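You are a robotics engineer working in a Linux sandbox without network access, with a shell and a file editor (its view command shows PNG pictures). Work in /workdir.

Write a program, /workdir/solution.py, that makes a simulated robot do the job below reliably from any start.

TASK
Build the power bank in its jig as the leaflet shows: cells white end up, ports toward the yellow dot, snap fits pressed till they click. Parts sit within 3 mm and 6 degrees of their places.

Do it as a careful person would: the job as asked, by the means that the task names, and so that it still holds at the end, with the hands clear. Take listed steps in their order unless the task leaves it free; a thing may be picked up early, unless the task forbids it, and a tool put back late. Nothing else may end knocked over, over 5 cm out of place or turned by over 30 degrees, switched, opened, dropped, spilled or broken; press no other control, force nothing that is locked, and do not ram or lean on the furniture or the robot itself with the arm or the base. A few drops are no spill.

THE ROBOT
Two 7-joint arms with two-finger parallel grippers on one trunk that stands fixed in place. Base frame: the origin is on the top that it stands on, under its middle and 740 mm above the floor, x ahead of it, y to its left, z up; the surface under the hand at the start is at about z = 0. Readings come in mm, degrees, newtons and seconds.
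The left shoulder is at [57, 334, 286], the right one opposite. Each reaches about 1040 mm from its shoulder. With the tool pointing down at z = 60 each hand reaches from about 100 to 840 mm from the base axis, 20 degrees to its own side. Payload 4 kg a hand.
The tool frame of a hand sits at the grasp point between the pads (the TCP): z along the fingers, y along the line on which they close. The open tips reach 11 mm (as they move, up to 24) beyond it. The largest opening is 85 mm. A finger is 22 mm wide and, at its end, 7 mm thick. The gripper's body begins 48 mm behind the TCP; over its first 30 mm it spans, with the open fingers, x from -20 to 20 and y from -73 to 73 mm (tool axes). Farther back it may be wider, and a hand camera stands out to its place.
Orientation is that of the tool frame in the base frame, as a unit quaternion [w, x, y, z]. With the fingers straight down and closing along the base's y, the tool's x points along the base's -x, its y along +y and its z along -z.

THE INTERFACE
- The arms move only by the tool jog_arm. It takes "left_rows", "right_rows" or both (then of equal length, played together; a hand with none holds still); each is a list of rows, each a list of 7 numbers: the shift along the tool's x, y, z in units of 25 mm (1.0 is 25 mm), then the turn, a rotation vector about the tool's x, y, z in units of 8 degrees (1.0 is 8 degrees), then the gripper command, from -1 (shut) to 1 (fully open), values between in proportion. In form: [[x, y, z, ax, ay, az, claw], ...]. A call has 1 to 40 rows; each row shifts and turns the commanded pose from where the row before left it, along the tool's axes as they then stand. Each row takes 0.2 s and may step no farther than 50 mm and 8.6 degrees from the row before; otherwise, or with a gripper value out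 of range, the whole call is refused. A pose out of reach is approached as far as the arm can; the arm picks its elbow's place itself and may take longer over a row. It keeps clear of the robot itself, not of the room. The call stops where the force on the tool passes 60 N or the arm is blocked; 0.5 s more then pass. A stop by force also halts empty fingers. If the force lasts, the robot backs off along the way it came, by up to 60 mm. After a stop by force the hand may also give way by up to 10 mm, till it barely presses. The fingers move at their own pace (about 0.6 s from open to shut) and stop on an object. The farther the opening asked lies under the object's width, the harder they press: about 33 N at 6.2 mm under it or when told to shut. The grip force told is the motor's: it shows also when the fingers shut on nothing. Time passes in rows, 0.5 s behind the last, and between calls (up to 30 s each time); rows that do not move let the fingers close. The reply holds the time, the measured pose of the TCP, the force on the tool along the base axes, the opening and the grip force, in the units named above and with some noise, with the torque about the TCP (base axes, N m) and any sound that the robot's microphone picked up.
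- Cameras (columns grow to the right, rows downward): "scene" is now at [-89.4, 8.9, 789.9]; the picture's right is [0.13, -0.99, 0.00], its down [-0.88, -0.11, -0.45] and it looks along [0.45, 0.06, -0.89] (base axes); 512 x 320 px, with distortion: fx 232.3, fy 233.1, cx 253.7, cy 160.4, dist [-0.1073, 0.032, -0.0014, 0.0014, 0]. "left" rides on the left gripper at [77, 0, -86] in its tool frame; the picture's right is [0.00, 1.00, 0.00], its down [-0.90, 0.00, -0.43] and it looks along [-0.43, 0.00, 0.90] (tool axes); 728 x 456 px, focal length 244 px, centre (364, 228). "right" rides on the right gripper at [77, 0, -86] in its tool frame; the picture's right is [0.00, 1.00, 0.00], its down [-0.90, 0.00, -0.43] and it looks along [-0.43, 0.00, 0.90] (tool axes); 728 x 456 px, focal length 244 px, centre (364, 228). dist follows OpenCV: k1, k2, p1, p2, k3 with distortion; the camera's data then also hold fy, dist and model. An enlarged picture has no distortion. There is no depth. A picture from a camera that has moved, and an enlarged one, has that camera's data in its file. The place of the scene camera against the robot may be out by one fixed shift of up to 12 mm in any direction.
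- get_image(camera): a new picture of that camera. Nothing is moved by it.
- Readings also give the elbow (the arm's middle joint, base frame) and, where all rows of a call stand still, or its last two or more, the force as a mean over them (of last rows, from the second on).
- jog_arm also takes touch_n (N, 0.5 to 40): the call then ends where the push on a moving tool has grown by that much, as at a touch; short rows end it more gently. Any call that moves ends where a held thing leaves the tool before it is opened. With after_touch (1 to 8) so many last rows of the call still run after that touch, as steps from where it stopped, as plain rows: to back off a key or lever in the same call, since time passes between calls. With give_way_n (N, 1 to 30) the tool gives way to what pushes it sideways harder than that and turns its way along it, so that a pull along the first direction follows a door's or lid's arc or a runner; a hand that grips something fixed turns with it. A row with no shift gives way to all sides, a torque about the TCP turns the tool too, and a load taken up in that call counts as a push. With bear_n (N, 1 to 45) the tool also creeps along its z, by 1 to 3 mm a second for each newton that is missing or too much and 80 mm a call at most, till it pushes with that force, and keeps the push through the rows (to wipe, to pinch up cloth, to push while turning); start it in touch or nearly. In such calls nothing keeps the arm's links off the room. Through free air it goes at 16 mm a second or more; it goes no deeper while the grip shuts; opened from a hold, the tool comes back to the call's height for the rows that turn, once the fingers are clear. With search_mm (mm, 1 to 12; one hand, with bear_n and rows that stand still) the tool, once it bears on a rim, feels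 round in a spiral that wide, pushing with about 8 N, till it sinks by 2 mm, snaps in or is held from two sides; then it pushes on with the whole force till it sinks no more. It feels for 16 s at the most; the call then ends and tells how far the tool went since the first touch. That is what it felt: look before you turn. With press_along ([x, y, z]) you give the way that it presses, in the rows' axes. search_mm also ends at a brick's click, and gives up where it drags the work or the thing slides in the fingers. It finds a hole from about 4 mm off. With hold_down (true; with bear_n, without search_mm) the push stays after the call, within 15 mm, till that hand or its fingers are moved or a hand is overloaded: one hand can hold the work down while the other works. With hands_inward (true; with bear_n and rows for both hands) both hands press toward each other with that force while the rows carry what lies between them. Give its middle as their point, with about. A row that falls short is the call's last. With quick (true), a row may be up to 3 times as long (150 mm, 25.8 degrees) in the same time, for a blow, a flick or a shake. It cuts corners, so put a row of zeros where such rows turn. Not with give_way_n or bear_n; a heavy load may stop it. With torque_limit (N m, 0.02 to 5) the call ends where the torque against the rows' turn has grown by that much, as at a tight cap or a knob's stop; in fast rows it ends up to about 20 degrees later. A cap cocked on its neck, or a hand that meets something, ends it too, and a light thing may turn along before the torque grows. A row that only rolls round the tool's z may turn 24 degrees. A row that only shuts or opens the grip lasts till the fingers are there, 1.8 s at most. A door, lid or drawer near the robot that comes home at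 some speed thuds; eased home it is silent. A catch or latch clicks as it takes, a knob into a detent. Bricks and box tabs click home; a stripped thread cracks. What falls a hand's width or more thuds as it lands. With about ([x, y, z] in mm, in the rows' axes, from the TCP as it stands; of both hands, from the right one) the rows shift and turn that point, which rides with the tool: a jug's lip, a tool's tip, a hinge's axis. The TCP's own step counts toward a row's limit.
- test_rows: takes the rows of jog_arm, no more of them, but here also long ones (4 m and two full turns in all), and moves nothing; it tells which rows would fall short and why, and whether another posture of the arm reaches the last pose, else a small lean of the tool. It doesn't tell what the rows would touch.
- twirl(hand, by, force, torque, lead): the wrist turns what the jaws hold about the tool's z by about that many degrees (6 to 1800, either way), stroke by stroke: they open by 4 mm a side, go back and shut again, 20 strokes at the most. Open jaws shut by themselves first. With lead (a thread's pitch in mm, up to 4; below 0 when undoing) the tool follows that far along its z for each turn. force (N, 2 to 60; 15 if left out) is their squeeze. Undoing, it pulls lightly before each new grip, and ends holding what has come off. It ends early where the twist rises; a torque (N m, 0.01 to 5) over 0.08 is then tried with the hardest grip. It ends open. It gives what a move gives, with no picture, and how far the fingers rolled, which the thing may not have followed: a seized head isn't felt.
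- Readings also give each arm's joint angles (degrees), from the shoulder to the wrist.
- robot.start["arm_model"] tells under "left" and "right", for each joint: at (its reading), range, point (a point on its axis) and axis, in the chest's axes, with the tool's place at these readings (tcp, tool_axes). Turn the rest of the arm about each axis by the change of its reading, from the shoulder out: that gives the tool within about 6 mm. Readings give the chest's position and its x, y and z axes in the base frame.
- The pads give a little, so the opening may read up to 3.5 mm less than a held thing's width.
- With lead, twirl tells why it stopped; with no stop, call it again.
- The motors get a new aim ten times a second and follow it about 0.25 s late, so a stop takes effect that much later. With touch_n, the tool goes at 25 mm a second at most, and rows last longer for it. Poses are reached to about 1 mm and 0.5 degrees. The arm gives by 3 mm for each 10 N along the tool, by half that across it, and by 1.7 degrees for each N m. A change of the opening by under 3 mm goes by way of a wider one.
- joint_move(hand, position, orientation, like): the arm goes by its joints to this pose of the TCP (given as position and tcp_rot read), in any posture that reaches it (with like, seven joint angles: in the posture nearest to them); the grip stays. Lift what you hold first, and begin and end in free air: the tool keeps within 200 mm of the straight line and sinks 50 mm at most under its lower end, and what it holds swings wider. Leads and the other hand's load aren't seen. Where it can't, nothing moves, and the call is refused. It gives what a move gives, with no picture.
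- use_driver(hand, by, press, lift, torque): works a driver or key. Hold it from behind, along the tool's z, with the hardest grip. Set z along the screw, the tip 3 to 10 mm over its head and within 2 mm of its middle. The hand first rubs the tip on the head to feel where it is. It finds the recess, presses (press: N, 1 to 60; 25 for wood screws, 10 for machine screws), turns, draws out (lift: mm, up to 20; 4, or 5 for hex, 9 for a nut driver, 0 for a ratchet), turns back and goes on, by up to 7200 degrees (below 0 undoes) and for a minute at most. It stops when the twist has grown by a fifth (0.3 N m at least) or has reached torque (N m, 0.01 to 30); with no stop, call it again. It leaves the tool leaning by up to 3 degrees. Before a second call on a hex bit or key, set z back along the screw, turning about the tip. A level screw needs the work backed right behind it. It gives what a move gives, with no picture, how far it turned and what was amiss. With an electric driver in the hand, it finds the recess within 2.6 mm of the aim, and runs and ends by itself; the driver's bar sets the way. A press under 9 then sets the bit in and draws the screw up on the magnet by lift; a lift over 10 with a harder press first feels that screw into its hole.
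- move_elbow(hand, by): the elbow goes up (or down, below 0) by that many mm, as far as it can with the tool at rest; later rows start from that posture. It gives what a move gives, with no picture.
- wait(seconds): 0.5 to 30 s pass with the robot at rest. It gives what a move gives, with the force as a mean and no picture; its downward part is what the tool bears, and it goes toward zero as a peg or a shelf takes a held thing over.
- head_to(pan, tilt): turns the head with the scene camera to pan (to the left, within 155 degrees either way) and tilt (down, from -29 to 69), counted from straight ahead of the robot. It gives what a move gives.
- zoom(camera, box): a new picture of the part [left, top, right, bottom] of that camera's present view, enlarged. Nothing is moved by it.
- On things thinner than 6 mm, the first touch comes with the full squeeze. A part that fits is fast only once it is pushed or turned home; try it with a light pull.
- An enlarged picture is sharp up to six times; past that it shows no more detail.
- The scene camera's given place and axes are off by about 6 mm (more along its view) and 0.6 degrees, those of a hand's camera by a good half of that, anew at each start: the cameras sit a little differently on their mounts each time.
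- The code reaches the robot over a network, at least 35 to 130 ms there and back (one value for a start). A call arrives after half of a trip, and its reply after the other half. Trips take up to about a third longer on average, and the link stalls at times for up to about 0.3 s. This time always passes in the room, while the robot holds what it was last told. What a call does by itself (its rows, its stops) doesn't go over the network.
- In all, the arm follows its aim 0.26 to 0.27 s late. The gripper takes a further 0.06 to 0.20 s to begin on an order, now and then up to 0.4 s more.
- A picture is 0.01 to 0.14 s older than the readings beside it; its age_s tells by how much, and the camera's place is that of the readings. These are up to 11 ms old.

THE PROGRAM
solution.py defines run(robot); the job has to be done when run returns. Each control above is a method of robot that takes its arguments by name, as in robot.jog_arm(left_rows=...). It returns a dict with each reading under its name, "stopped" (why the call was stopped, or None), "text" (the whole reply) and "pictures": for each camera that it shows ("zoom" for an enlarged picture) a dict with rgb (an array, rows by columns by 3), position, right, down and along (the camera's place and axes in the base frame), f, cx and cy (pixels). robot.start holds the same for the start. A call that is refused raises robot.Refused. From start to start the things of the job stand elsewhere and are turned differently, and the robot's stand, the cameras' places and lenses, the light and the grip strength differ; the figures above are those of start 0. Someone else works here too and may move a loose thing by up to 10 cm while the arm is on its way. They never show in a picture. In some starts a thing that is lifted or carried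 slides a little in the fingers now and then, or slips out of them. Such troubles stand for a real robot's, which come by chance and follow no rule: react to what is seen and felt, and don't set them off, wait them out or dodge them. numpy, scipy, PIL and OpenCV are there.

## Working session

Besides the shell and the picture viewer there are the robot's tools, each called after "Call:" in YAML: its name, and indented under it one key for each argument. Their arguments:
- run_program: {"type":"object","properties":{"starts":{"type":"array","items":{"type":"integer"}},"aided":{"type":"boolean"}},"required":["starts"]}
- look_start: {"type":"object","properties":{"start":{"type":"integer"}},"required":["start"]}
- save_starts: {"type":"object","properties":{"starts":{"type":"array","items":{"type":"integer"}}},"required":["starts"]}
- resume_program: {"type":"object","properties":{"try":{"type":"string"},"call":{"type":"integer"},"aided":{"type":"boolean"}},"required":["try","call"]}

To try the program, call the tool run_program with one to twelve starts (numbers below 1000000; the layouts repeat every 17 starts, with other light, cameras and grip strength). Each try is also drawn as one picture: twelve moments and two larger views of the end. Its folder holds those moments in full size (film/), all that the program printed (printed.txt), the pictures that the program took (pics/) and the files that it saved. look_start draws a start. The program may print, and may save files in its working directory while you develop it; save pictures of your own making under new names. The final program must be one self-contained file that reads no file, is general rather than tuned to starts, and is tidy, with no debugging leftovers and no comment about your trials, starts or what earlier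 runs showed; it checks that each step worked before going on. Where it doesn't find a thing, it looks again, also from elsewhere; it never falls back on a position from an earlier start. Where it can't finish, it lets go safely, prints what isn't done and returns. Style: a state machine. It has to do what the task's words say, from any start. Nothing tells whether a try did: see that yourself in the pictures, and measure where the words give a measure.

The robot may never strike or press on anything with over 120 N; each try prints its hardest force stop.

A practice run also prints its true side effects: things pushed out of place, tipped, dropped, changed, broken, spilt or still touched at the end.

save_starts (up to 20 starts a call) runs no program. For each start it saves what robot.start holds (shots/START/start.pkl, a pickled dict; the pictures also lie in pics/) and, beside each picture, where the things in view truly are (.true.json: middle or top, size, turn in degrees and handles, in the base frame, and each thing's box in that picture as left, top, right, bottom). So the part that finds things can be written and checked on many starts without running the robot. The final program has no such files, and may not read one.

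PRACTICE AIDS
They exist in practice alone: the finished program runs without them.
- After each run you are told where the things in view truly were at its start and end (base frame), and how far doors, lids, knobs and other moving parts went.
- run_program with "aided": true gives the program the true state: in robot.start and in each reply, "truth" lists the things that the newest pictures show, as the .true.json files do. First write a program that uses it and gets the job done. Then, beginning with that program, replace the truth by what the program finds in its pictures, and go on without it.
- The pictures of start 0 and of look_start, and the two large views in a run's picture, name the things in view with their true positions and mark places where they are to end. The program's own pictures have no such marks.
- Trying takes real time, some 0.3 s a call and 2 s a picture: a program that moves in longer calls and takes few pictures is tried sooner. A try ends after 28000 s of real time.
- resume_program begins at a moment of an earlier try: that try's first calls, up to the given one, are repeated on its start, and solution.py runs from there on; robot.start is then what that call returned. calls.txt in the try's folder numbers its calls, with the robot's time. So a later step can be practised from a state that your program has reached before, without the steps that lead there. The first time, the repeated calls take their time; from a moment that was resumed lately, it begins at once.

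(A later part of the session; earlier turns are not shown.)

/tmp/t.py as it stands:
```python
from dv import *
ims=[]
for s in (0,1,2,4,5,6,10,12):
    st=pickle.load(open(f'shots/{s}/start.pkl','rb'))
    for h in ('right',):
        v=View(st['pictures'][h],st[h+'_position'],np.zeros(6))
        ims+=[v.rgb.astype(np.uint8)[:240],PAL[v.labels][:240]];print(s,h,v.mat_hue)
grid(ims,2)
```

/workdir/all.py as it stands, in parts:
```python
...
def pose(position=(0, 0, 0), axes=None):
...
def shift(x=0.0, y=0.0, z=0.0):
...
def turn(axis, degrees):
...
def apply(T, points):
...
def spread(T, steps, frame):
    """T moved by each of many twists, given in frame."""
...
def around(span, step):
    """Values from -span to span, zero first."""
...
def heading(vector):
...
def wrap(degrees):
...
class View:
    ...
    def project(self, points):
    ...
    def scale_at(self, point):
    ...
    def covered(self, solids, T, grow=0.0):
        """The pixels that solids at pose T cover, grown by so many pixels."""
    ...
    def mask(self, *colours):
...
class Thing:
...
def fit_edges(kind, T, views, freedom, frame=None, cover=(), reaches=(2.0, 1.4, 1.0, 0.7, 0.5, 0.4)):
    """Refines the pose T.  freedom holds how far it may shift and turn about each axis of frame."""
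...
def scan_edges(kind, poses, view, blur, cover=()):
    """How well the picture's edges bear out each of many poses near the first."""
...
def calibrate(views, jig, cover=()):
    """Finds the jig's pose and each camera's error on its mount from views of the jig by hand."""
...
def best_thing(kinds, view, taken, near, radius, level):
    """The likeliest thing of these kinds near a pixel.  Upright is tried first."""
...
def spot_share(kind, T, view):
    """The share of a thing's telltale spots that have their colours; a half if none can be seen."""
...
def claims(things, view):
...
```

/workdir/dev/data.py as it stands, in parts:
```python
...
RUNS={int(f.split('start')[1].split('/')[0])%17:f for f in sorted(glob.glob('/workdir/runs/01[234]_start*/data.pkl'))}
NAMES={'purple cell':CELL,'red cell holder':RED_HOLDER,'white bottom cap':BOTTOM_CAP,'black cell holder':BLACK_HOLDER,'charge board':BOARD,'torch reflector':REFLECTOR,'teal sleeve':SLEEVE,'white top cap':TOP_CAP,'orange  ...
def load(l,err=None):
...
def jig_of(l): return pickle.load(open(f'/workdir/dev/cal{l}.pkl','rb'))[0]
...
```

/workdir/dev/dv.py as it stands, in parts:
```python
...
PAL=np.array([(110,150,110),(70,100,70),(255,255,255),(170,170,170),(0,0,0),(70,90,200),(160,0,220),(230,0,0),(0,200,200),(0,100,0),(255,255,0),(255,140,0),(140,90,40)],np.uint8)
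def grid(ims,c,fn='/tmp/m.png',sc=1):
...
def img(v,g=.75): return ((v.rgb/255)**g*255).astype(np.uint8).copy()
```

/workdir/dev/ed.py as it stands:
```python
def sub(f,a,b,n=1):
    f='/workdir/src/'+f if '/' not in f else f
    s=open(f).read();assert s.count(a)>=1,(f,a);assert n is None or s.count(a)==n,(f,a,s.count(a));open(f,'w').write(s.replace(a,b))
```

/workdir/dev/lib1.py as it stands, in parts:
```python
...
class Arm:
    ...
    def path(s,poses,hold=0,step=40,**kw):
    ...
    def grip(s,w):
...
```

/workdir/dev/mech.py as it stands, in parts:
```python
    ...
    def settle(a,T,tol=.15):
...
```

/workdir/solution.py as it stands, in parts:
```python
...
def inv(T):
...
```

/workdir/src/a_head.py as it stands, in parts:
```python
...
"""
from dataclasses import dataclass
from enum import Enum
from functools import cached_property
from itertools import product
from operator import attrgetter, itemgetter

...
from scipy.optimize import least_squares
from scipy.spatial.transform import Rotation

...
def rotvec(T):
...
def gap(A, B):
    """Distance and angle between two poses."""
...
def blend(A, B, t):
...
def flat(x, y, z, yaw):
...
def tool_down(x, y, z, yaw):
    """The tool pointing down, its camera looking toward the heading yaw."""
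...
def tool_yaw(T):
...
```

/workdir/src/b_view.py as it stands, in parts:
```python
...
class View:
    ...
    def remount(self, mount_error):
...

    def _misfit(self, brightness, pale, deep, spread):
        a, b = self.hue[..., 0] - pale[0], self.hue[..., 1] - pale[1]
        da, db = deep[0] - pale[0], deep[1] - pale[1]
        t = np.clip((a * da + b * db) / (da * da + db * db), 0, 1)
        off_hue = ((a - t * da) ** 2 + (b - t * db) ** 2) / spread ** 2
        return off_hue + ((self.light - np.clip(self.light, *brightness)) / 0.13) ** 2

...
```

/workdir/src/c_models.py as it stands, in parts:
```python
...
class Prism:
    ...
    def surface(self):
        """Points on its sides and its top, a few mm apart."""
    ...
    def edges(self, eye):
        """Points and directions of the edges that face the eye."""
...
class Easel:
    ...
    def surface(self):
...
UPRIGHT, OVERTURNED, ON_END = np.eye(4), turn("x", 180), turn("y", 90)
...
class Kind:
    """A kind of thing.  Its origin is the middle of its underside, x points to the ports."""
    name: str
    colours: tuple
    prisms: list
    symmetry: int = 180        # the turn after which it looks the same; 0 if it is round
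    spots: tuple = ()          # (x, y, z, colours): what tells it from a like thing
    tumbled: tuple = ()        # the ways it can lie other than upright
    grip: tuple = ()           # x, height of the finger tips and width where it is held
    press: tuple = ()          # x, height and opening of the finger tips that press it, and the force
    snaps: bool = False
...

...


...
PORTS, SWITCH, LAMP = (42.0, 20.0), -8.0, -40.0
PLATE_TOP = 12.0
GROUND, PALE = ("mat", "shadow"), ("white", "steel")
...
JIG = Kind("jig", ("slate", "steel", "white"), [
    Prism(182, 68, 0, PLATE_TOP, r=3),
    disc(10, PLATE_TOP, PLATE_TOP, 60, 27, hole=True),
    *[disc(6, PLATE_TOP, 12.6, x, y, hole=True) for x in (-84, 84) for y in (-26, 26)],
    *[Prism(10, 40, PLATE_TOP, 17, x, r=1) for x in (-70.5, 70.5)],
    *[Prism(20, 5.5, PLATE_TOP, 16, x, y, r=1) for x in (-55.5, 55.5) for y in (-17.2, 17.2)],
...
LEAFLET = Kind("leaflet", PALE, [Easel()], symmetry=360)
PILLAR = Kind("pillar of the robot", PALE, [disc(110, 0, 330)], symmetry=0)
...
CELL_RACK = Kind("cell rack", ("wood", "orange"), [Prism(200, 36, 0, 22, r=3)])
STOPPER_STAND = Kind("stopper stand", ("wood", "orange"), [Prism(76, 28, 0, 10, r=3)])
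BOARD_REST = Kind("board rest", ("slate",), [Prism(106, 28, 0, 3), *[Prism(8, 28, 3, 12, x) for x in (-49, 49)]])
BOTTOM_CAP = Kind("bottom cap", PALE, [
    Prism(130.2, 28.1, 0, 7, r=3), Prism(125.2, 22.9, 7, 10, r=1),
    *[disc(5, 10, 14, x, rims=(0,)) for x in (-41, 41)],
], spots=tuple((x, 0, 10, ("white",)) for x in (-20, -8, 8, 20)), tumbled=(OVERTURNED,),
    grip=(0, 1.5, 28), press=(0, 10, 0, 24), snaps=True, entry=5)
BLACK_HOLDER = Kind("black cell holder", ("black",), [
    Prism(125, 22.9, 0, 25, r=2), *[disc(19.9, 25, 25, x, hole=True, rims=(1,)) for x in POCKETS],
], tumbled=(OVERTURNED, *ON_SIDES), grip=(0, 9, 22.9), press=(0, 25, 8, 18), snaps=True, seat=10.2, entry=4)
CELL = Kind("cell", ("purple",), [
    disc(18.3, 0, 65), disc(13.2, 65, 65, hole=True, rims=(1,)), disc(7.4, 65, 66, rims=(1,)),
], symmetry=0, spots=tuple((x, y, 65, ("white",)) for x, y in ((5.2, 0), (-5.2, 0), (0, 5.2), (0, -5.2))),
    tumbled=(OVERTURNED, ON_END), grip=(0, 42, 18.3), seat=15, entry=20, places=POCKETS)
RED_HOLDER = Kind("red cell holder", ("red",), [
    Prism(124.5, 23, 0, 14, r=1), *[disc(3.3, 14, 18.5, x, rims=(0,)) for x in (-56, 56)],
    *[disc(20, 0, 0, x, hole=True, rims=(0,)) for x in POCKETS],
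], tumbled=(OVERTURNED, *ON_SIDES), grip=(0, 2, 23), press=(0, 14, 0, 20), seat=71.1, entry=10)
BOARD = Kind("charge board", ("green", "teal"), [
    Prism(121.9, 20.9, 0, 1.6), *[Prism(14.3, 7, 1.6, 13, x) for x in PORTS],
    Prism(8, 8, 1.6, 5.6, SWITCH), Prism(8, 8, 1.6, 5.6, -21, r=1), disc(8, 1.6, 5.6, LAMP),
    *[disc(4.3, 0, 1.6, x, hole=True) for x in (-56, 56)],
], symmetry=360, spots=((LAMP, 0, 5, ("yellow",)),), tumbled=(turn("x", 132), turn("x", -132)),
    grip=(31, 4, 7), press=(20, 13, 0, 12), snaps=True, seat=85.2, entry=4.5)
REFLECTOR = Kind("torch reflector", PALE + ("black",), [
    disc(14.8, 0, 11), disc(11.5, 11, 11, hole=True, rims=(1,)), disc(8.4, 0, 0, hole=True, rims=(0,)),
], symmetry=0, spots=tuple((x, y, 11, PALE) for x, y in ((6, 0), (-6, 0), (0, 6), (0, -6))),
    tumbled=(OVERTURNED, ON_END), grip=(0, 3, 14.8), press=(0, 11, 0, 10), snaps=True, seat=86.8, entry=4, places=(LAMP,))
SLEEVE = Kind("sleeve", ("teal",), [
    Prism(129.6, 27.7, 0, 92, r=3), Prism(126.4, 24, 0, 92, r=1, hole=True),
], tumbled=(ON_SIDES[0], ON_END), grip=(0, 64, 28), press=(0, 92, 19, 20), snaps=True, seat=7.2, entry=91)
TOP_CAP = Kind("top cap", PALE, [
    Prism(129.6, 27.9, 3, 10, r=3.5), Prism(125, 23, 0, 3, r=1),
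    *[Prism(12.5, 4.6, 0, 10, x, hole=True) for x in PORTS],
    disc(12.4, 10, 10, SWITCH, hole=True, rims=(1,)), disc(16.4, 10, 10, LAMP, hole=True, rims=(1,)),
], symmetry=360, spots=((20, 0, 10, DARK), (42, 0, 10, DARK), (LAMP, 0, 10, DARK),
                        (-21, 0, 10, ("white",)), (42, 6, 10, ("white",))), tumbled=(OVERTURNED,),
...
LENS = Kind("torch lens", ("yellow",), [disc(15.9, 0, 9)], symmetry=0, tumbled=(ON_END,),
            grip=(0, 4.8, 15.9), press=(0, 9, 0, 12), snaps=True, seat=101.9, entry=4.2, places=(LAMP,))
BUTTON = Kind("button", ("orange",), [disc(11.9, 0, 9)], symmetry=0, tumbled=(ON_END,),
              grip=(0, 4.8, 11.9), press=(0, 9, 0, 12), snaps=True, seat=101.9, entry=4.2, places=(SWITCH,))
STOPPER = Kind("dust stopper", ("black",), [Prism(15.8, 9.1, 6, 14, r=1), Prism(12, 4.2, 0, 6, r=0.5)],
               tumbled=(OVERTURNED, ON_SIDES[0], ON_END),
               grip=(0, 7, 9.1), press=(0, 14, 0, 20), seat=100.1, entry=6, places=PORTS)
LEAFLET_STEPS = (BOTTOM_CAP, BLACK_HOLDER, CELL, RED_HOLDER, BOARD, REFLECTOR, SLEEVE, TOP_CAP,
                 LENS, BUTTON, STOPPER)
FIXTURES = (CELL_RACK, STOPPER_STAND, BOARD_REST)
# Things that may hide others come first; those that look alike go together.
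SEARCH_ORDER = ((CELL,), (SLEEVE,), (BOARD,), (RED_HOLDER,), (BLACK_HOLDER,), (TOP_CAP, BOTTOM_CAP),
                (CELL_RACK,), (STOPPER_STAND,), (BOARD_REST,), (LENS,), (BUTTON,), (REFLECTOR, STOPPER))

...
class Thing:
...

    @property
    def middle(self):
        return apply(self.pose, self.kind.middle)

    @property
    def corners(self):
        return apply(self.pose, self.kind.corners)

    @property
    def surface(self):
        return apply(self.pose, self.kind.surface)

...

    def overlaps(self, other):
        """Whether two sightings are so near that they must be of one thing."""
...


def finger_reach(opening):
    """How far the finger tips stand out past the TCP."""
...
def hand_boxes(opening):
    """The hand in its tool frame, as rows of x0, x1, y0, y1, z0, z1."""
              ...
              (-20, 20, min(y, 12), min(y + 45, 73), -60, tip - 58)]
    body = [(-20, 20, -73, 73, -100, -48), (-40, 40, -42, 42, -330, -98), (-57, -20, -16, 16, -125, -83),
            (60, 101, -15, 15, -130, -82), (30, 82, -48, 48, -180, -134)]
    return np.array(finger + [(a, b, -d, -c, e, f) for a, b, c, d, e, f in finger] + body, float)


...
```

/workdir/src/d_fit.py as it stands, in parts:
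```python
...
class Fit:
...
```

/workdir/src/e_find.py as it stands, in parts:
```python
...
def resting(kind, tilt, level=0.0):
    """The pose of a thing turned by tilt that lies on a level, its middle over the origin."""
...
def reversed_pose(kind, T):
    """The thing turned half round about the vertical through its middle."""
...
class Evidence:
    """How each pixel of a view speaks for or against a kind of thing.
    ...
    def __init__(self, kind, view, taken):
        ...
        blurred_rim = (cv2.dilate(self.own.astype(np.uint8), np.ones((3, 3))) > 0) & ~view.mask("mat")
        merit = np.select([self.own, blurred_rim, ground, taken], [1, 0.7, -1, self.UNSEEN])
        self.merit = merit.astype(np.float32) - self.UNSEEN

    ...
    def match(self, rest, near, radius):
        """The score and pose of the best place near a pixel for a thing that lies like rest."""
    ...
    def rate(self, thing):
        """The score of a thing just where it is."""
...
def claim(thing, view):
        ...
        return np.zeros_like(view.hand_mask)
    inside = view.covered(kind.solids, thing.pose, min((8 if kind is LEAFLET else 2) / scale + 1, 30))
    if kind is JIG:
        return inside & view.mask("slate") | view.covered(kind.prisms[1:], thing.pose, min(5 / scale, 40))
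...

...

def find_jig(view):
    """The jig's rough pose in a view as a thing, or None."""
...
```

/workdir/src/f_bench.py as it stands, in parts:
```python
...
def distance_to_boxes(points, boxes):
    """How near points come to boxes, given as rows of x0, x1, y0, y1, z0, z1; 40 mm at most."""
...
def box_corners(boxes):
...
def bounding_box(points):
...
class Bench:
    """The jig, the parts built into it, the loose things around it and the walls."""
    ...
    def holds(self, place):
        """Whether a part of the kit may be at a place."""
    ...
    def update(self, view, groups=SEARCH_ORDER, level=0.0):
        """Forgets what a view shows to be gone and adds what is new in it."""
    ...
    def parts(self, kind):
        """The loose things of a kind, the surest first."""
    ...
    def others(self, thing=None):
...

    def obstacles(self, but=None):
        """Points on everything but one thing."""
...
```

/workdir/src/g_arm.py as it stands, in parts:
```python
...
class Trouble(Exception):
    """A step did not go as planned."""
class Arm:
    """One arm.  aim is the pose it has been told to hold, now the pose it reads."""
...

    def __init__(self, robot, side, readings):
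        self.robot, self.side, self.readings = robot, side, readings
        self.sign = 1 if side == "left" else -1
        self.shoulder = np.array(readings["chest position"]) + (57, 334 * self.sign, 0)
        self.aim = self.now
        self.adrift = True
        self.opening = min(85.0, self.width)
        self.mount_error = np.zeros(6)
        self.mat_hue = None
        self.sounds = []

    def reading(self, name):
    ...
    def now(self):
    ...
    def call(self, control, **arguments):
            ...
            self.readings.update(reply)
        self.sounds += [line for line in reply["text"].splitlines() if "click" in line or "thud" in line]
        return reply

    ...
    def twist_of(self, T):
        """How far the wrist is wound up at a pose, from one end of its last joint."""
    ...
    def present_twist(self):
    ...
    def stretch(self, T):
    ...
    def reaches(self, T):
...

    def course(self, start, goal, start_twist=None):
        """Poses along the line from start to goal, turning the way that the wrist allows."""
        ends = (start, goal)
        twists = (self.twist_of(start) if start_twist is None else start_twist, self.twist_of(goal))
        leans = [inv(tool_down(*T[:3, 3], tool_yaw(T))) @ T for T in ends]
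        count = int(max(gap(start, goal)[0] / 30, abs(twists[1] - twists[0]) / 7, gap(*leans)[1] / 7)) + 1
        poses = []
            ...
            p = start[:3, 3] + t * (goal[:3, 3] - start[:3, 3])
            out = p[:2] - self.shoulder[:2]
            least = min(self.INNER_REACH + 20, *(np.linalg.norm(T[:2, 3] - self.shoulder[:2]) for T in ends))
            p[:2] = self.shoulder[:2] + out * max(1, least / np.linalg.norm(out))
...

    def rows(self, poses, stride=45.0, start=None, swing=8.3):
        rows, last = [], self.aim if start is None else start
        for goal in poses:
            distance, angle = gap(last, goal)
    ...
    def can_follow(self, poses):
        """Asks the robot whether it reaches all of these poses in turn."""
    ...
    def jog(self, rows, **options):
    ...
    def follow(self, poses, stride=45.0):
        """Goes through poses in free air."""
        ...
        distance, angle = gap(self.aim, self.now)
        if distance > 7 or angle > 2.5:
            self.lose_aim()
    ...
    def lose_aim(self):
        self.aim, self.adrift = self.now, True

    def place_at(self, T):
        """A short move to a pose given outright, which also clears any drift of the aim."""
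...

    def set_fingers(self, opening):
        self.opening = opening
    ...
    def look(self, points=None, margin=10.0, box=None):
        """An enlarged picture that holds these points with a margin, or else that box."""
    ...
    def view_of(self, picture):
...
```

View /tmp/m.png

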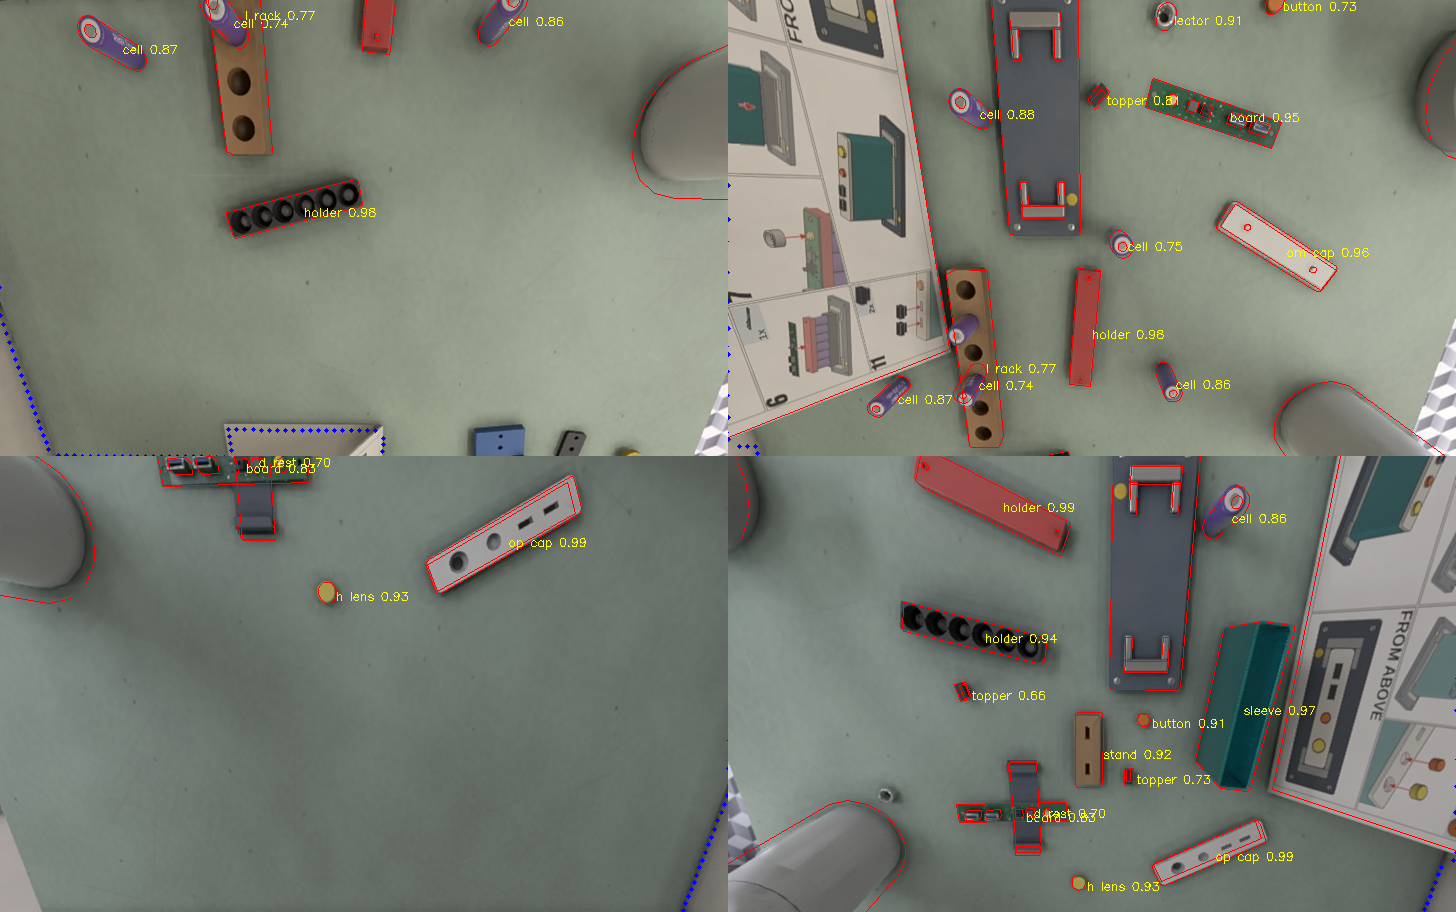

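```bash
cd /workdir && cat > dev/u.py <<'E'
from data import *
ims=[]
for l,vi,c,kinds in [(1,1,(460,206,37.),(CELL,)),(7,3,(107,-270,6.),(REFLECTOR,STOPPER)),(5,3,(108,52,7.),(BOARD,)),(5,1,(108,52,7.),(BOARD,)),(3,1,(460,372,37.),(CELL,)),(16,2,(375,-391,5.),(TOP_CAP,))]:
    D,TR=load(l);J=jig_of(l);V=[d['v'] for d in D if d['tag']=='survey'];v=V[vi]
    taken=claims([Thing(JIG,J)],v);p=v.project(np.array(c))
    th=best_thing(kinds,v,taken,p,10,0);print(l,th.kind.name,th.score,th.middle,th.upright,spot_share(th.kind,th.pose,v))
    u,w=p.astype(int);r=80 if kinds[0].long else 40
    box=(slice(max(w-r,0),w+r),slice(max(u-r,0),u+r))
    for im in (img(v),PAL[v.labels]): ims.append(cv2.resize(im[box],None,fx=160/r,fy=160/r,interpolation=cv2.INTER_NEAREST))
grid(ims,4)
E
python3 dev/u.py
```

```text
1 cell 0.7214079866409302 [461.77 208.97  33.  ] True 0.6
7 torch reflector 0.5089843063354493 [ 105.51 -271.04    7.4 ] False 0.55
5 charge board 0.06913698291778567 [106.3   55.72   6.5 ] True 0.6
5 charge board 0.32949856072664263 [108.87  53.16   6.5 ] True 1.0
3 cell 0.5518855068683625 [460.24 376.65  33.  ] True 0.6
16 top cap 0.5272366272211075 [ 375.14 -391.03    5.  ] True 0.8
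```

View /tmp/m.png

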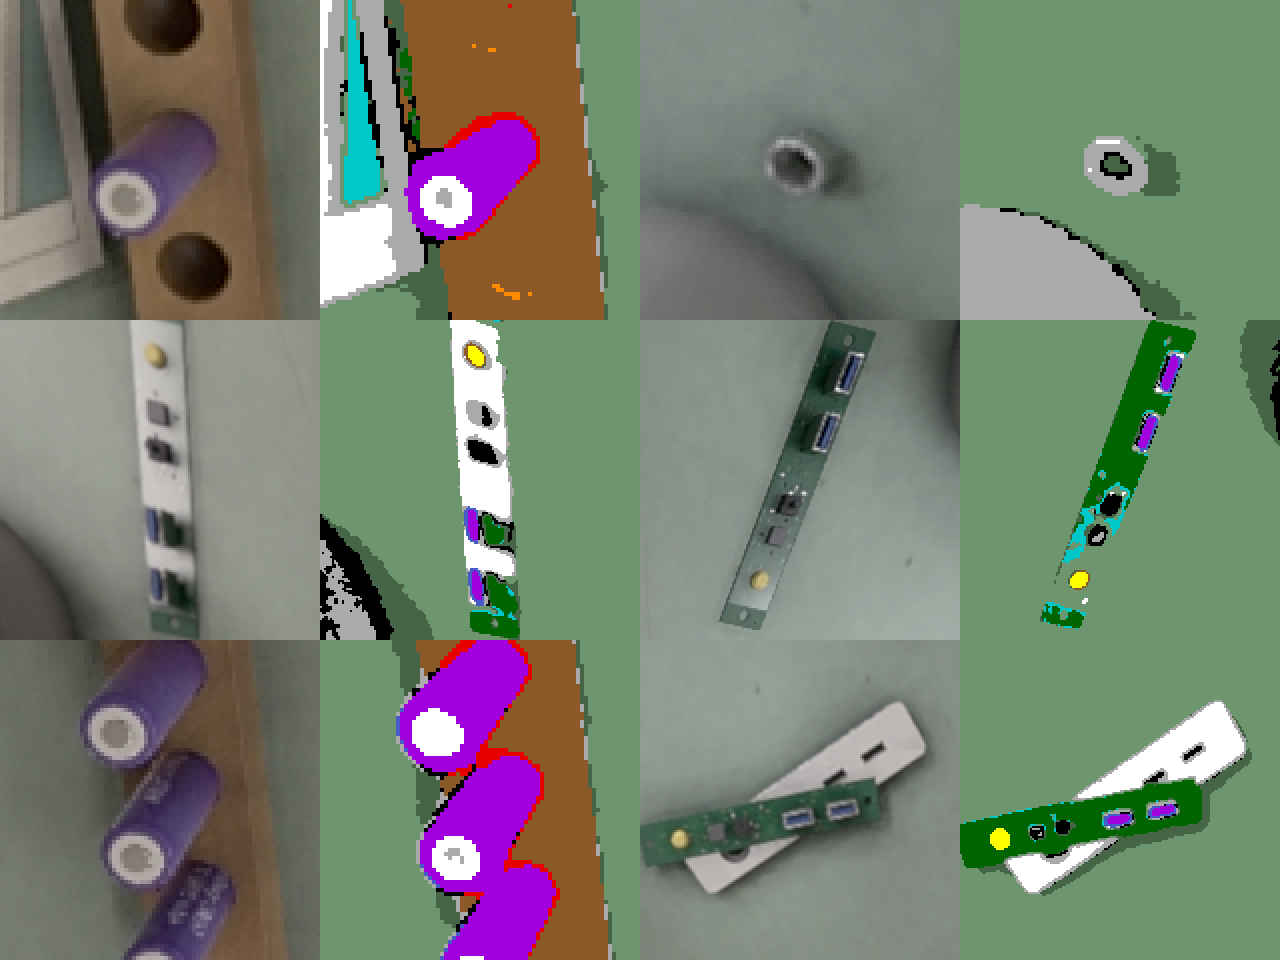

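```bash
cd /workdir && python3 - <<'E'
import sys;sys.path.insert(0,'dev')
from ed import sub
f='e_find.py'
sub(f,'''[1, 0.7, -1, self.UNSEEN])''','''[1, 0.7, -0.2 if kind.glossy else -1, self.UNSEEN])''')
sub(f,'''    inside = view.covered(kind.solids, thing.pose, min((8 if kind is LEAFLET else 2) / scale + 1, 30))
''','''    inside = view.covered(kind.solids, thing.pose, min(2 / scale + 1, 30))
    if kind is LEAFLET:
        margin = view.covered(kind.solids, thing.pose, min(10 / scale, 40))
        return view.covered(kind.solids, thing.pose) | margin & view.mask(*PALE, "black")
''')
s=open('src/e_find.py').read()
s=s.replace('''def find_jig(view):''','''def measure(thing, views, others, tilts):
    """The thing's pose from close views, taken to lie in one of these ways; also its fit to the edges."""
    kind, view = thing.kind, views[-1]
    near = [other for other in others if other.kind is not LEAFLET and other.kind is not PILLAR
            and np.linalg.norm(other.middle - thing.middle) < 160]
    cover = [(other.kind.solids, other.pose) for other in near if other.top > thing.top + 3 or other.kind is CELL]
    evidence = Evidence(kind, view, claims([other for other in near if other.score > 0.7], view))
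    guesses = [thing.pose]
    for tilt in tilts:
        _, T = evidence.match(resting(kind, tilt, thing.level), view.project(thing.middle),
                              8 / view.scale_at(thing.middle))
        guesses += [T, reversed_pose(kind, T)] if kind.spots or abs(T[2, 2]) < 0.9 else [T]
    found = []
    for guess in guesses:
        fit = fit_resting(kind, guess, views, cover)
        measured = Thing(kind, fit.pose, examined=True)
        spots = max(spot_share(kind, fit.pose, view) for view in views)
        measured.score = (fit.support + evidence.rate(measured)) / 2 * (0.5 + 0.5 * spots)
        found.append(measured)
    return max(found, key=lambda measured: measured.score + 0.05 * measured.upright)


def fit_resting(kind, T, views, cover):
    """Fits a thing that lies on the mat, or higher up or aslant on something else."""
    def frame_of(T):
        return pose(apply(T, kind.middle), turn("z", heading(T[:3, 0]))[:3, :3])

    def heights(T):
        return apply(T, kind.corners)[:, 2]

    spin = 4 if kind.symmetry or abs(T[2, 2]) < 0.9 else 0
    frame = frame_of(T)
    sight = apply(inv(frame), views[-1].eye)
    rises = np.arange(-min(heights(T).min(), 24), 24, 1.5)
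    steps = [(*(sight * rise / sight[2] + (along, 0, 0)), 0, pitch, 0) for rise, along, pitch
             in product(sorted(rises, key=abs), around(4, 2) if kind.long else [0], around(12 * kind.long, 2))]
    poses = spread(T, steps, frame)
    merit = sum(scan_edges(kind, poses, view, 0.7, cover) for view in views)
    aloft = fit_edges(kind, poses[merit.argmax()], views, (3, 3, 3, 4 * kind.long, 4 * kind.long, spin), cover=cover)
    up = np.round(T[2, :3]) if abs(T[2, :3]).max() > 0.9 else T[2, :3]
    tilt = Rotation.align_vectors([0, 0, 1], T[:3, :3] @ up)[0].as_rotvec(degrees=True)
    level = spread(T, [(0, 0, 0, *tilt)], shift(*frame[:3, 3]))[0]
    level = spread(level, [(*sight * -heights(level).min() / sight[2], 0, 0, 0)], frame)[0]
    on_mat = fit_edges(kind, level, views, (3, 3, 0, 0, 0, spin), cover=cover)
    raised = heights(aloft.pose).mean() - heights(on_mat.pose).mean() > 1.5
    return aloft if raised and aloft.support > on_mat.support else on_mat


def find_jig(view):''')
open('src/e_find.py','w').write(s)
f='c_models.py'
sub(f,'''    spots: tuple = () ''','''    glossy: bool = False       # whether it may mirror the mat or the light
    spots: tuple = () ''')
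sub(f,'], symmetry=360, spots=((LAMP, 0, 5, ("yellow",)),), tumbled=(turn("x", 132), turn("x", -132)),','], symmetry=360, glossy=True, spots=((LAMP, 0, 5, ("yellow",)),), tumbled=(turn("x", 132), turn("x", -132)),')
sub(f,'], symmetry=0, spots=tuple((x, y, 11, PALE)','], symmetry=0, glossy=True, spots=tuple((x, y, 11, PALE)')
sub(f,'''    @property
    def upright(self):''','''    @property
    def level(self):
        return max(self.corners[:, 2].min(), 0.0)

    @property
    def top(self):
        return self.corners[:, 2].max()

    @property
    def upright(self):''')
sub(f,'''SEARCH_ORDER = ((CELL,), (SLEEVE,), (BOARD,), (RED_HOLDER,), (BLACK_HOLDER,), (TOP_CAP, BOTTOM_CAP),
                (CELL_RACK,), (STOPPER_STAND,), (BOARD_REST,), (LENS,), (BUTTON,), (REFLECTOR, STOPPER))''','''SEARCH_ORDER = ((CELL_RACK,), (CELL,), (SLEEVE,), (BOARD,), (RED_HOLDER,), (BLACK_HOLDER,), (TOP_CAP, BOTTOM_CAP),
                (STOPPER_STAND,), (BOARD_REST,), (LENS,), (BUTTON,), (REFLECTOR, STOPPER))''')
sub(f,'''    body = [(-20, 20, -73, 73, -100, -48), (-40, 40, -42, 42, -330, -98), (-57, -20, -16, 16, -125, -83),
            (60, 101, -15, 15, -130, -82), (30, 82, -48, 48, -180, -134)]''','''    body = [(-20, 20, -73, 73, -100, -48), (-40, 40, -42, 42, -220, -98), (-57, -20, -16, 16, -125, -83),
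            (60, 101, -15, 15, -130, -82), (30, 82, -48, 48, -180, -134), (-52, 52, -52, 52, -360, -220)]''')
E
python3 dev/t.py 1 3 5 7 8 16
cat > dev/m.py <<'E'
from data import *
# measure() on stored close-ups, paired with the best survey view
for l in [int(a) for a in sys.argv[1:]]:
    D,TR=load(l);J=jig_of(l);V=[d for d in D if d['tag']=='survey']
    K={k.name:k for k in LEAFLET_STEPS+FIXTURES}
    F=[Thing(K[n],T,s) for n,T,s in pickle.load(open(f'/workdir/dev/found{l}.pkl','rb'))]
    for d in D:
        if not isinstance(d['tag'],dict) or d['tag']['name'] not in NAMES: continue
        tt=d['tag'];k=NAMES[tt['name']];c=np.array(tt['centre'])
        C=[f for f in F if f.kind is k and np.linalg.norm(f.middle[:2]-c[:2])<15]
        if not C: continue
        sv=min((x['v'] for x in V),key=lambda v:np.linalg.norm((v.project(c)-v.size/2)/v.size))
        t=time.time();m=measure(C[0],[sv,d['v']],[f for f in F if f is not C[0]]+[Thing(JIG,J)],(UPRIGHT,)+(k.tumbled if not k.long else ()))
        dy=wrap(heading(m.pose[:3,0])-tt['yaw']-180)
        print(l,k.name[-10:].rjust(10),'score %.2f'%m.score,m.middle-c,'lvl %.1f'%m.level,'tilt %.1f'%np.degrees(np.arccos(min(m.pose[2,2],1))),tt['tilt'],tt['foot_top_z'][0],'dyaw %.1f'%(dy if k.symmetry==360 else wrap(2*dy)/2 if k.symmetry else 0),'%.1fs'%(time.time()-t))
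E
python3 dev/m.py 3 2 16
```

```text
== 1 leaflet [115.   2.] 0.5 0.77 time 19.3 [('rack', 0.8), ('tand', 0.91), ('rest', 0.87)]
   extra []
== 3 leaflet [160.   0.] 0.5 0.79 time 19.5 [('rack', 0.75), ('tand', 0.92), ('rest', 0.81)]
   weak cell [460.0, 372.0, 37.0] 0 score 0.70 dist 5.0 dyaw 164 True
   weak cell [109.0, 162.0, 33.0] 0 score 0.80 dist 4.4 dyaw -98 True
   extra [('stopper', [375, 25], 0.78, '')]
== 5 leaflet [160.   0.] 0.5 0.79 time 24.2 [('rack', 0.9), ('tand', 0.92), ('rest', 0.88)]
   weak charge board [108.0, 52.0, 7.0] 0 score 0.54 dist 2.3 dyaw -1 True
   extra [('stopper', [208, -137], 0.65, '')]
== 7 leaflet [150.  16.] -0.5 0.79 time 17.7 [('rack', 0.9), ('tand', 0.92), ('rest', 0.7)]
   extra []
== 8 leaflet [132. -20.] -2.0 0.76 time 20.9 [('rack', 0.9), ('tand', 0.91), ('rest', 0.87)]
   weak cell [390.0, 246.0, 33.0] 0 score 0.84 dist 4.2 dyaw -78 True
   weak charge board [172.0, -253.0, 7.0] 0 score 0.97 dist 4.2 dyaw -0 True
   extra [('stopper', [251, -77], 0.8, '')]
== 16 leaflet [153.  20.] 0.0 0.78 time 17.3 [('rack', 0.89), ('tand', 0.91), ('rest', 0.87)]
   weak top cap [375.0, -391.0, 5.0] 0 score 0.59 dist 0.7 dyaw 0 True
   extra []
3    top cap score 0.83 [-0.1  0.  -0. ] lvl 0.0 tilt 0.0 0 0.0 dyaw 0.8 2.1s
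3 torch lens score 0.79 [ 0.33  0.62 -0.5 ] lvl 0.0 tilt 0.0 0 0.0 dyaw 0.0 0.6s
3 arge board score 0.76 [-0.52 -0.03  0.06] lvl 0.0 tilt 7.3 6 0.0 dyaw 1.0 2.2s
3 st stopper score 0.73 [-0.05  1.74  3.27] lvl 3.3 tilt 0.0 0 0.0 dyaw -0.1 1.3s
3  reflector score 0.65 [-0.12  2.   -0.5 ] lvl 0.0 tilt 0.0 0 0.0 dyaw 0.0 1.4s
3     sleeve score 0.79 [-1.25 -0.98  0.  ] lvl 0.0 tilt 0.0 0 0.0 dyaw 0.6 2.2s
3 ell holder score 0.76 [ 0.22 -0.16 -0.5 ] lvl 0.0 tilt 0.0 0 0.0 dyaw 0.8 2.1s
3     button score 0.76 [ 0.6  -1.74  1.83] lvl 2.3 tilt 0.0 0 0.0 dyaw 0.0 0.8s
3       cell score 0.78 [ 0.25 -0.64  0.  ] lvl 0.0 tilt 0.0 0 0.0 dyaw 0.0 1.5s
3       cell score 0.75 [ 0.16 -1.38  0.  ] lvl 0.0 tilt 0.0 0 0.0 dyaw 0.0 1.6s
3 bottom cap score 0.81 [-0.27  0.75 -0.  ] lvl 0.0 tilt 0.0 0 0.0 dyaw 1.2 2.5s
3       cell score 0.74 [-0.69  0.74 -4.  ] lvl 0.0 tilt 0.0 0 4.0 dyaw 0.0 1.2s
3       cell score 0.71 [-0.83  0.93 -4.  ] lvl 0.0 tilt 0.0 0 4.0 dyaw 0.0 1.9s
3       cell score 0.64 [-0.27  1.23 -4.  ] lvl 0.0 tilt 0.0 0 4.0 dyaw 0.0 2.3s
3 ell holder score 0.73 [ 0.54 -0.77  0.25] lvl 0.0 tilt 0.0 0 0.0 dyaw 1.2 1.1s
3       cell score 0.81 [0.39 0.07 0.  ] lvl 0.0 tilt 0.0 0 0.0 dyaw 0.0 1.6s
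2    top cap score 0.91 [-0.53  0.09  0.  ] lvl 0.0 tilt 0.0 0 0.0 dyaw -0.0 3.0s
2 arge board score 0.81 [-0.18  0.25 -0.5 ] lvl 0.0 tilt 0.0 0 0.0 dyaw 0.8 3.6s
2     sleeve score 0.71 [0.15 0.56 0.  ] lvl 0.0 tilt 0.0 0 0.0 dyaw 0.4 2.1s
2 st stopper score 0.78 [-0.85  0.62  2.4 ] lvl 5.4 tilt 0.0 0 3.0 dyaw -0.6 1.3s
2  reflector score 0.66 [-1.36  0.82  1.51] lvl 2.0 tilt 0.0 0 0.0 dyaw 0.0 1.1s
2     button score 0.80 [ 0.63 -0.79 -0.5 ] lvl 0.0 tilt 0.0 0 0.0 dyaw 0.0 0.9s
2 torch lens score 0.89 [-0.22  0.39 -0.5 ] lvl 0.0 tilt 0.0 0 0.0 dyaw 0.0 0.8s
2 st stopper score 0.87 [-0.66 -0.16 -0.45] lvl 0.0 tilt 90.0 90 0.0 dyaw 1.6 1.7s
2       cell score 0.82 [-0.39 -0.2   0.  ] lvl 0.0 tilt 0.0 0 0.0 dyaw 0.0 1.4s
2 ell holder score 0.75 [ 0.25 -0.74 -0.5 ] lvl 0.0 tilt 0.0 0 0.0 dyaw -0.3 2.3s
2 bottom cap score 0.75 [-1.11 -1.68  2.91] lvl 0.0 tilt 4.3 0 0.0 dyaw 0.3 2.9s
2       cell score 0.77 [-0.23 -1.14  0.  ] lvl 0.0 tilt 0.0 0 0.0 dyaw 0.0 1.9s
2       cell score 0.82 [-0.47 -0.28 -1.13] lvl 2.9 tilt 0.0 0 4.0 dyaw 0.0 2.0s
2       cell score 0.80 [-0.01  0.27  0.  ] lvl 0.0 tilt 0.0 0 0.0 dyaw 0.0 1.8s
2       cell score 0.76 [0.7 0.3 0. ] lvl 0.0 tilt 0.0 0 0.0 dyaw 0.0 2.1s
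16 arge board score 0.84 [-0.53 -0.57 -0.57] lvl 8.7 tilt 1.2 0 10.0 dyaw -0.2 3.1s
16    top cap score 0.59 [ 0.34 -0.12  0.  ] lvl 0.0 tilt 0.0 0 0.0 dyaw 0.0 2.6s
16 torch lens score 0.78 [ 0.44  0.46 -0.5 ] lvl 0.0 tilt 0.0 0 0.0 dyaw 0.0 0.9s
16     sleeve score 0.74 [-0.51 -0.17  0.  ] lvl 0.0 tilt 0.0 0 0.0 dyaw -0.1 2.3s
16     button score 0.76 [-1.06 -0.93 -0.5 ] lvl 0.0 tilt 0.0 0 0.0 dyaw 0.0 0.9s
16       cell score 0.92 [0.   0.51 0.  ] lvl 0.0 tilt 0.0 0 0.0 dyaw 0.0 2.2s
16 st stopper score 0.74 [0.25 0.14 0.  ] lvl 0.0 tilt 0.0 0 0.0 dyaw 2.0 1.9s
16       cell score 0.80 [-0.74  0.44  0.  ] lvl 0.0 tilt 0.0 0 0.0 dyaw 0.0 1.5s
16  reflector score 0.69 [0.19 0.91 1.64] lvl 2.1 tilt 0.0 0 0.0 dyaw 0.0 1.6s
16 st stopper score 0.73 [ 0.38 -0.36  0.  ] lvl 0.0 tilt 0.0 0 0.0 dyaw 2.6 1.9s
16 ell holder score 0.86 [ 0.1  -0.24 -0.5 ] lvl 0.0 tilt 0.0 0 0.0 dyaw 0.5 2.6s
16 ell holder score 0.87 [-0.43 -0.02  0.25] lvl 0.0 tilt 0.0 0 0.0 dyaw -0.1 1.7s
16       cell score 0.83 [-0.17 -0.29 -1.63] lvl 2.4 tilt 0.0 0 4.0 dyaw 0.0 1.9s
16       cell score 0.90 [-0.16  0.05  0.  ] lvl 0.0 tilt 0.0 0 0.0 dyaw 0.0 1.6s
16       cell score 0.65 [0.37 0.48 0.  ] lvl 0.0 tilt 0.0 0 0.0 dyaw 0.0 1.8s
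16 bottom cap score 0.79 [ 0.37 -0.93  0.  ] lvl 0.0 tilt 0.0 0 0.0 dyaw -0.0 2.8s
16       cell score 0.69 [ 0.34 -0.08  0.  ] lvl 0.0 tilt 0.0 0 0.0 dyaw 0.0 1.6s
```

```bash
cd /workdir && python3 - <<'E'
import sys;sys.path.insert(0,'dev')
from ed import sub
f='e_find.py'
s=open('src/e_find.py').read()
a=s.index('def measure(');b=s.index('def find_jig(view):')
s=s[:a]+s[b:]
s+='''# ------------------------------------------------------------------ measuring from close by

def measure(thing, views, others):
    """The thing with its pose as views from two places show it."""
    kind, view = thing.kind, views[-1]
    near = [other for other in others if other.kind not in (LEAFLET, PILLAR) and thing.distance_to(other) < 80]
    cover = [(other.kind.solids, other.pose) for other in near if other.top > thing.top + 3 or kind is CELL]
    propped = any(thing.distance_to(other) < 3 for other in near)
    evidence = Evidence(kind, view, claims([other for other in near if other.score > 0.7], view))

    def fitted(guess):
        fit = fit_resting(kind, guess, views, cover, propped)
        found = Thing(kind, fit.pose, examined=True)
        spots = max(spot_share(kind, fit.pose, view) for view in views)
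        found.score = (fit.support + evidence.rate(found)) / 2 * (0.5 + 0.5 * spots)
        return found

    found = [fitted(thing.pose)]
    for tilt in (UPRIGHT, *kind.tumbled):
        _, T = evidence.match(resting(kind, tilt, thing.level), view.project(thing.middle),
                              10 / view.scale_at(thing.middle))
        two_ways = kind.symmetry == 360 or not kind.long and abs(T[2, 2]) < 0.9
        found += [fitted(T) for T in (T, reversed_pose(kind, T))[:1 + two_ways]]
        best = max(found, key=lambda thing: thing.score + 0.05 * thing.upright)
        if best.upright and best.score > (0.8 if kind is STOPPER else 0.65):
            break
    return best


def fit_resting(kind, T, views, cover, propped):
    """Fits a thing that lies on the mat or, if another is near enough to prop it, higher up or aslant."""
    def heights(T):
        return apply(T, kind.corners)[:, 2]

    spin = 4 if kind.symmetry or abs(T[2, 2]) < 0.9 else 0
    frame = flat(*apply(T, kind.middle), heading(T[:3, 0]))
    sight = apply(inv(frame), views[-1].eye)
    rises = [rise for rise in around(24, 1.5) if heights(T).min() + rise > -3]
    steps = [(*(sight * rise / sight[2] + (along, 0, 0)), 0, pitch, 0) for rise, along, pitch
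             in product(rises, around(4 * kind.long, 2), around(12 * kind.long, 2))]
    poses = spread(T, steps, frame)
    merit = sum(scan_edges(kind, poses, view, 0.7, cover) for view in views)
    aloft = fit_edges(kind, poses[merit.argmax()], views, (3, 3, 3, 4 * kind.long, 4 * kind.long, spin), cover=cover)

    up = np.round(T[2, :3]) if abs(T[2, :3]).max() > 0.9 else T[2, :3]
    tilt = Rotation.align_vectors([0, 0, 1], T[:3, :3] @ up)[0].as_rotvec(degrees=True)
    level = spread(T, [(0, 0, 0, *tilt)], shift(*frame[:3, 3]))[0]
    level = spread(level, [(*sight * -heights(level).min() / sight[2], 0, 0, 0)], frame)[0]
    on_mat = fit_edges(kind, level, views, (3, 3, 0, 0, 0, spin), cover=cover)
    raised = heights(aloft.pose).mean() - heights(on_mat.pose).mean() > 1.5
    return aloft if raised and aloft.support > on_mat.support + (0 if propped else 0.25) else on_mat


def measure_held(kind, held, view):
    """The fit of a thing between the fingers, in which it may have slid or swung; its pose is the tool's frame."""
    pads = view.tool @ shift(z=16)
    freedom = (1.5, 0.5, 1.5, 0, 2, 0.5 if kind.symmetry else 0)
    best = fit_edges(kind, view.tool @ held, [view], freedom, pads)
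    steps = [(x, 0, z, 0, pitch, 0) for x, z, pitch in product(around(8, 1), around(12, 1), around(15, 2.5))]
    poses = spread(view.tool @ held, steps, pads)
    merit = scan_edges(kind, poses, view, 0.6)
    for k in np.argsort(-merit)[:12:4]:
        slid = fit_edges(kind, poses[k], [view], freedom, pads)
        if slid.support > best.support + 0.08:
            best = slid
    return Fit(inv(view.tool) @ best.pose, best.support, best.count)


'''
open('src/e_find.py','w').write(s)
sub('a_head.py','from scipy.spatial.transform import Rotation','from scipy.spatial import cKDTree\nfrom scipy.spatial.transform import Rotation')
f='c_models.py'
sub(f,'''    def overlaps(self, other):''','''    def distance_to(self, other):
        """The gap between two things as seen from above; a mm or two where one lies over the other."""
        return float(cKDTree(other.surface[:, :2]).query(self.surface[:, :2])[0].min())

    def overlaps(self, other):''')
s=open('src/c_models.py').read()
import re
s=re.sub(r'press=\((-?\d+), ',lambda m:'press=((%s,), '%m.group(1),s)
s=s.replace('press=((6,), 10','press=((6, -50, 50), 10').replace('# x, height and opening of the finger tips that press it, and the force','# places along x, height and opening of the finger tips that press it, force')
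open('src/c_models.py','w').write(s)

f='g_arm.py'
sub(f,'def __init__(self, robot, side, readings):\n        self.robot, self.side, self.readings = robot, side, readings','def __init__(self, robot, side, readings, sounds):\n        self.robot, self.side, self.readings, self.sounds = robot, side, readings, sounds')
sub(f,'        self.adrift = True\n','')
sub(f,'        self.sounds = []\n','')
sub(f,'''        self.sounds += [line for line in reply["text"].splitlines() if "click" in line or "thud" in line]
''','''        self.sounds += re.findall("snap|pop", str(reply.get("heard")))
''')
sub('a_head.py','from dataclasses import dataclass\n','import re\nfrom dataclasses import dataclass\n')
sub(f,'''    def course(self, start, goal, start_twist=None):
        """Poses along the line from start to goal, turning the way that the wrist allows."""
        ends = (start, goal)
        twists = (self.twist_of(start) if start_twist is None else start_twist, self.twist_of(goal))
''','''    def strain(self, T):
        return 0.1 * (abs(self.stretch(T) - 490) + abs(self.twist_of(T) - 160))

    def course(self, start, goal, bulge=0.0):
        """Poses from start to goal on a line that bulges toward the robot, turning as the wrist allows."""
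        ends = (start, goal)
        twists = (self.present_twist(), self.twist_of(goal))
''')
sub(f,'''        count = int(max(gap(start, goal)[0] / 30, abs''','''        count = int(max((gap(start, goal)[0] + 2 * bulge) / 30, abs''')
sub(f,'''            out = p[:2] - self.shoulder[:2]
''','''            p[0] -= bulge * np.sin(np.pi * t) ** 0.7
            out = p[:2] - self.shoulder[:2]
''')
sub(f,'''    def rows(self, poses, stride=45.0, start=None, swing=8.3):
        rows, last = [], self.aim if start is None else start
''','''    def rows(self, poses, stride=45.0, swing=8.3):
        rows, last = [], self.aim
''')
sub(f,'if distance > 7 or angle > 2.5:','if distance > 10 or angle > 3.5:')
sub(f,'        self.aim, self.adrift = self.now, True','        self.aim = self.now')
s=open('src/g_arm.py').read()
a=s.index('    def place_at(');b=s.index('    def set_fingers')
s=s[:a]+'''    def settle(self, T, tolerance=0.9):
        """Goes straight to a pose close by.  If the tool ends off it, it is told the pose outright."""
        if max(gap(self.aim, T)) > 0.05:
            self.follow([T], 25)
        distance, angle = gap(T, self.now)
        if distance > tolerance or angle > 0.6 * tolerance:
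            x, y, z, w = Rotation.from_matrix(T[:3, :3]).as_quat()
            stopped = self.call("joint_move", hand=self.side, position=T[:3, 3].tolist(), orientation=[w, x, y, z],
                                like=self.reading("joint angles").tolist())["stopped"]
            if stopped:
                self.lose_aim()
                raise Trouble(stopped)

    def rise(self, height, stride=12.0):
        self.follow([shift(z=height) @ self.aim], stride)

    def feel(self, goal, force, stride=4.0):
        """Goes straight toward goal till the push has grown by force.  Tells whether it has."""
        start = self.aim
        stopped = self.jog(self.rows([goal], max(stride, gap(start, goal)[0] / 38)), touch_n=force)["stopped"]
        if not stopped:
            self.aim = goal
        elif "as much as was asked" in stopped:
            way = goal[:3, 3] - start[:3, 3]
            self.aim = blend(start, goal, (self.now[:3, 3] - start[:3, 3]) @ way / (way @ way))
        else:
            self.lose_aim()
            raise Trouble(stopped)
        return bool(stopped)

    def bear(self, force, seconds=1.4, **options):
        """Pushes along the tool with a force, giving way sideways unless told otherwise."""
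        self.jog([[0] * 6 + [self.claw]] * min(int(seconds / 0.2), 40), bear_n=force, **options or {"give_way_n": 1})
        self.lose_aim()

'''+s[b:]
open('src/g_arm.py','w').write(s)
sub('f_bench.py','''    def obstacles(self, but=None):''','''    def seats(self, kind, place, held):
        """The poses that a part may have in its place.  A round one is turned so that the fingers close across."""
        yaws = range(0, 360, kind.symmetry) if kind.symmetry else np.array([0, 180]) - tool_yaw(inv(held))
        return [self.plate @ flat(place, 0, kind.seat, yaw) for yaw in yaws]

    def loose_parts(self, T, boxes, but=None):
        """The loose parts that reach into boxes at pose T."""
        return [thing for thing in self.loose if thing.kind in LEAFLET_STEPS and thing is not but
                and distance_to_boxes(apply(inv(T), thing.surface), boxes) < 1.5]

    def in_the_way(self, kind, place):
        """The loose parts that would keep a part, or the hand with it, from its place."""
        x, tips, width = kind.grip
        tool = self.plate @ tool_down(place + x, 0, kind.seat + tips + finger_reach(width), 0)
        return (self.loose_parts(self.plate, np.array([[-70, 70, -18, 18, -12, 130]]))
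                + self.loose_parts(tool, hand_boxes(width + 10)[:11]))

    def lying_on(self, thing):
        """The loose parts that would be thrown off if a thing were lifted."""
        inside = bounding_box(thing.kind.corners) + (4, -4, 4, -4, 0, 10)
        return [other for other in self.loose_parts(thing.pose, inside, thing)
                if other.middle[2] > thing.middle[2] - 1 and other.kind.long]

    def obstacles(self, but=None):''')
E
cat > src/h_plan.py <<'E'
# ------------------------------------------------------------------ planning grasps and ways

TRAVEL_HEIGHT = 104.0      # the hand and its load travel above the tallest loose part
TURNING_LEAN = 50.0        # the lean at which a fallen part is taken, to be stood up by a quarter turn


@dataclass(eq=False)
class Grasp:
    thing: Thing
    tool: np.ndarray           # where the tool is when the fingers shut
    width: float
    stance: np.ndarray         # how the thing is to lie if it is put down again
    cost: float
    plain: bool = False        # whether it holds the thing as it must be held to be built in
    arm: Arm = None
    opening: float = 0.0
    detours: int = 0           # how often the thing must be put down before it can be built in

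    @property
    def hover(self):
        """The pose from which the thing is examined and the fingers go in."""
        tips = apply(self.tool, [0, 0, finger_reach(self.width)])
        return self.tool @ shift(z=-40 - max(self.thing.top - tips[2], 5))


def leaning_tool(base, lean, width):
    """The tool leaning over base's x axis, the lowest corner of its tips (upright: their middle) at the origin."""
    return base @ turn("y", 180 + lean) @ shift(11 * np.sign(lean), 0, -finger_reach(width))


def grasp_frames(thing):
    """Frames for the finger tips, with y the line of closing, and the thing's width along it."""
    kind = thing.kind
    yaws = (0, 180) if kind.long else np.arange(0, 360, 90 if kind.symmetry else 22.5)
    if thing.upright:
        frames = [thing.pose @ flat(kind.grip[0], 0, kind.grip[1], yaw) for yaw in yaws]
    else:
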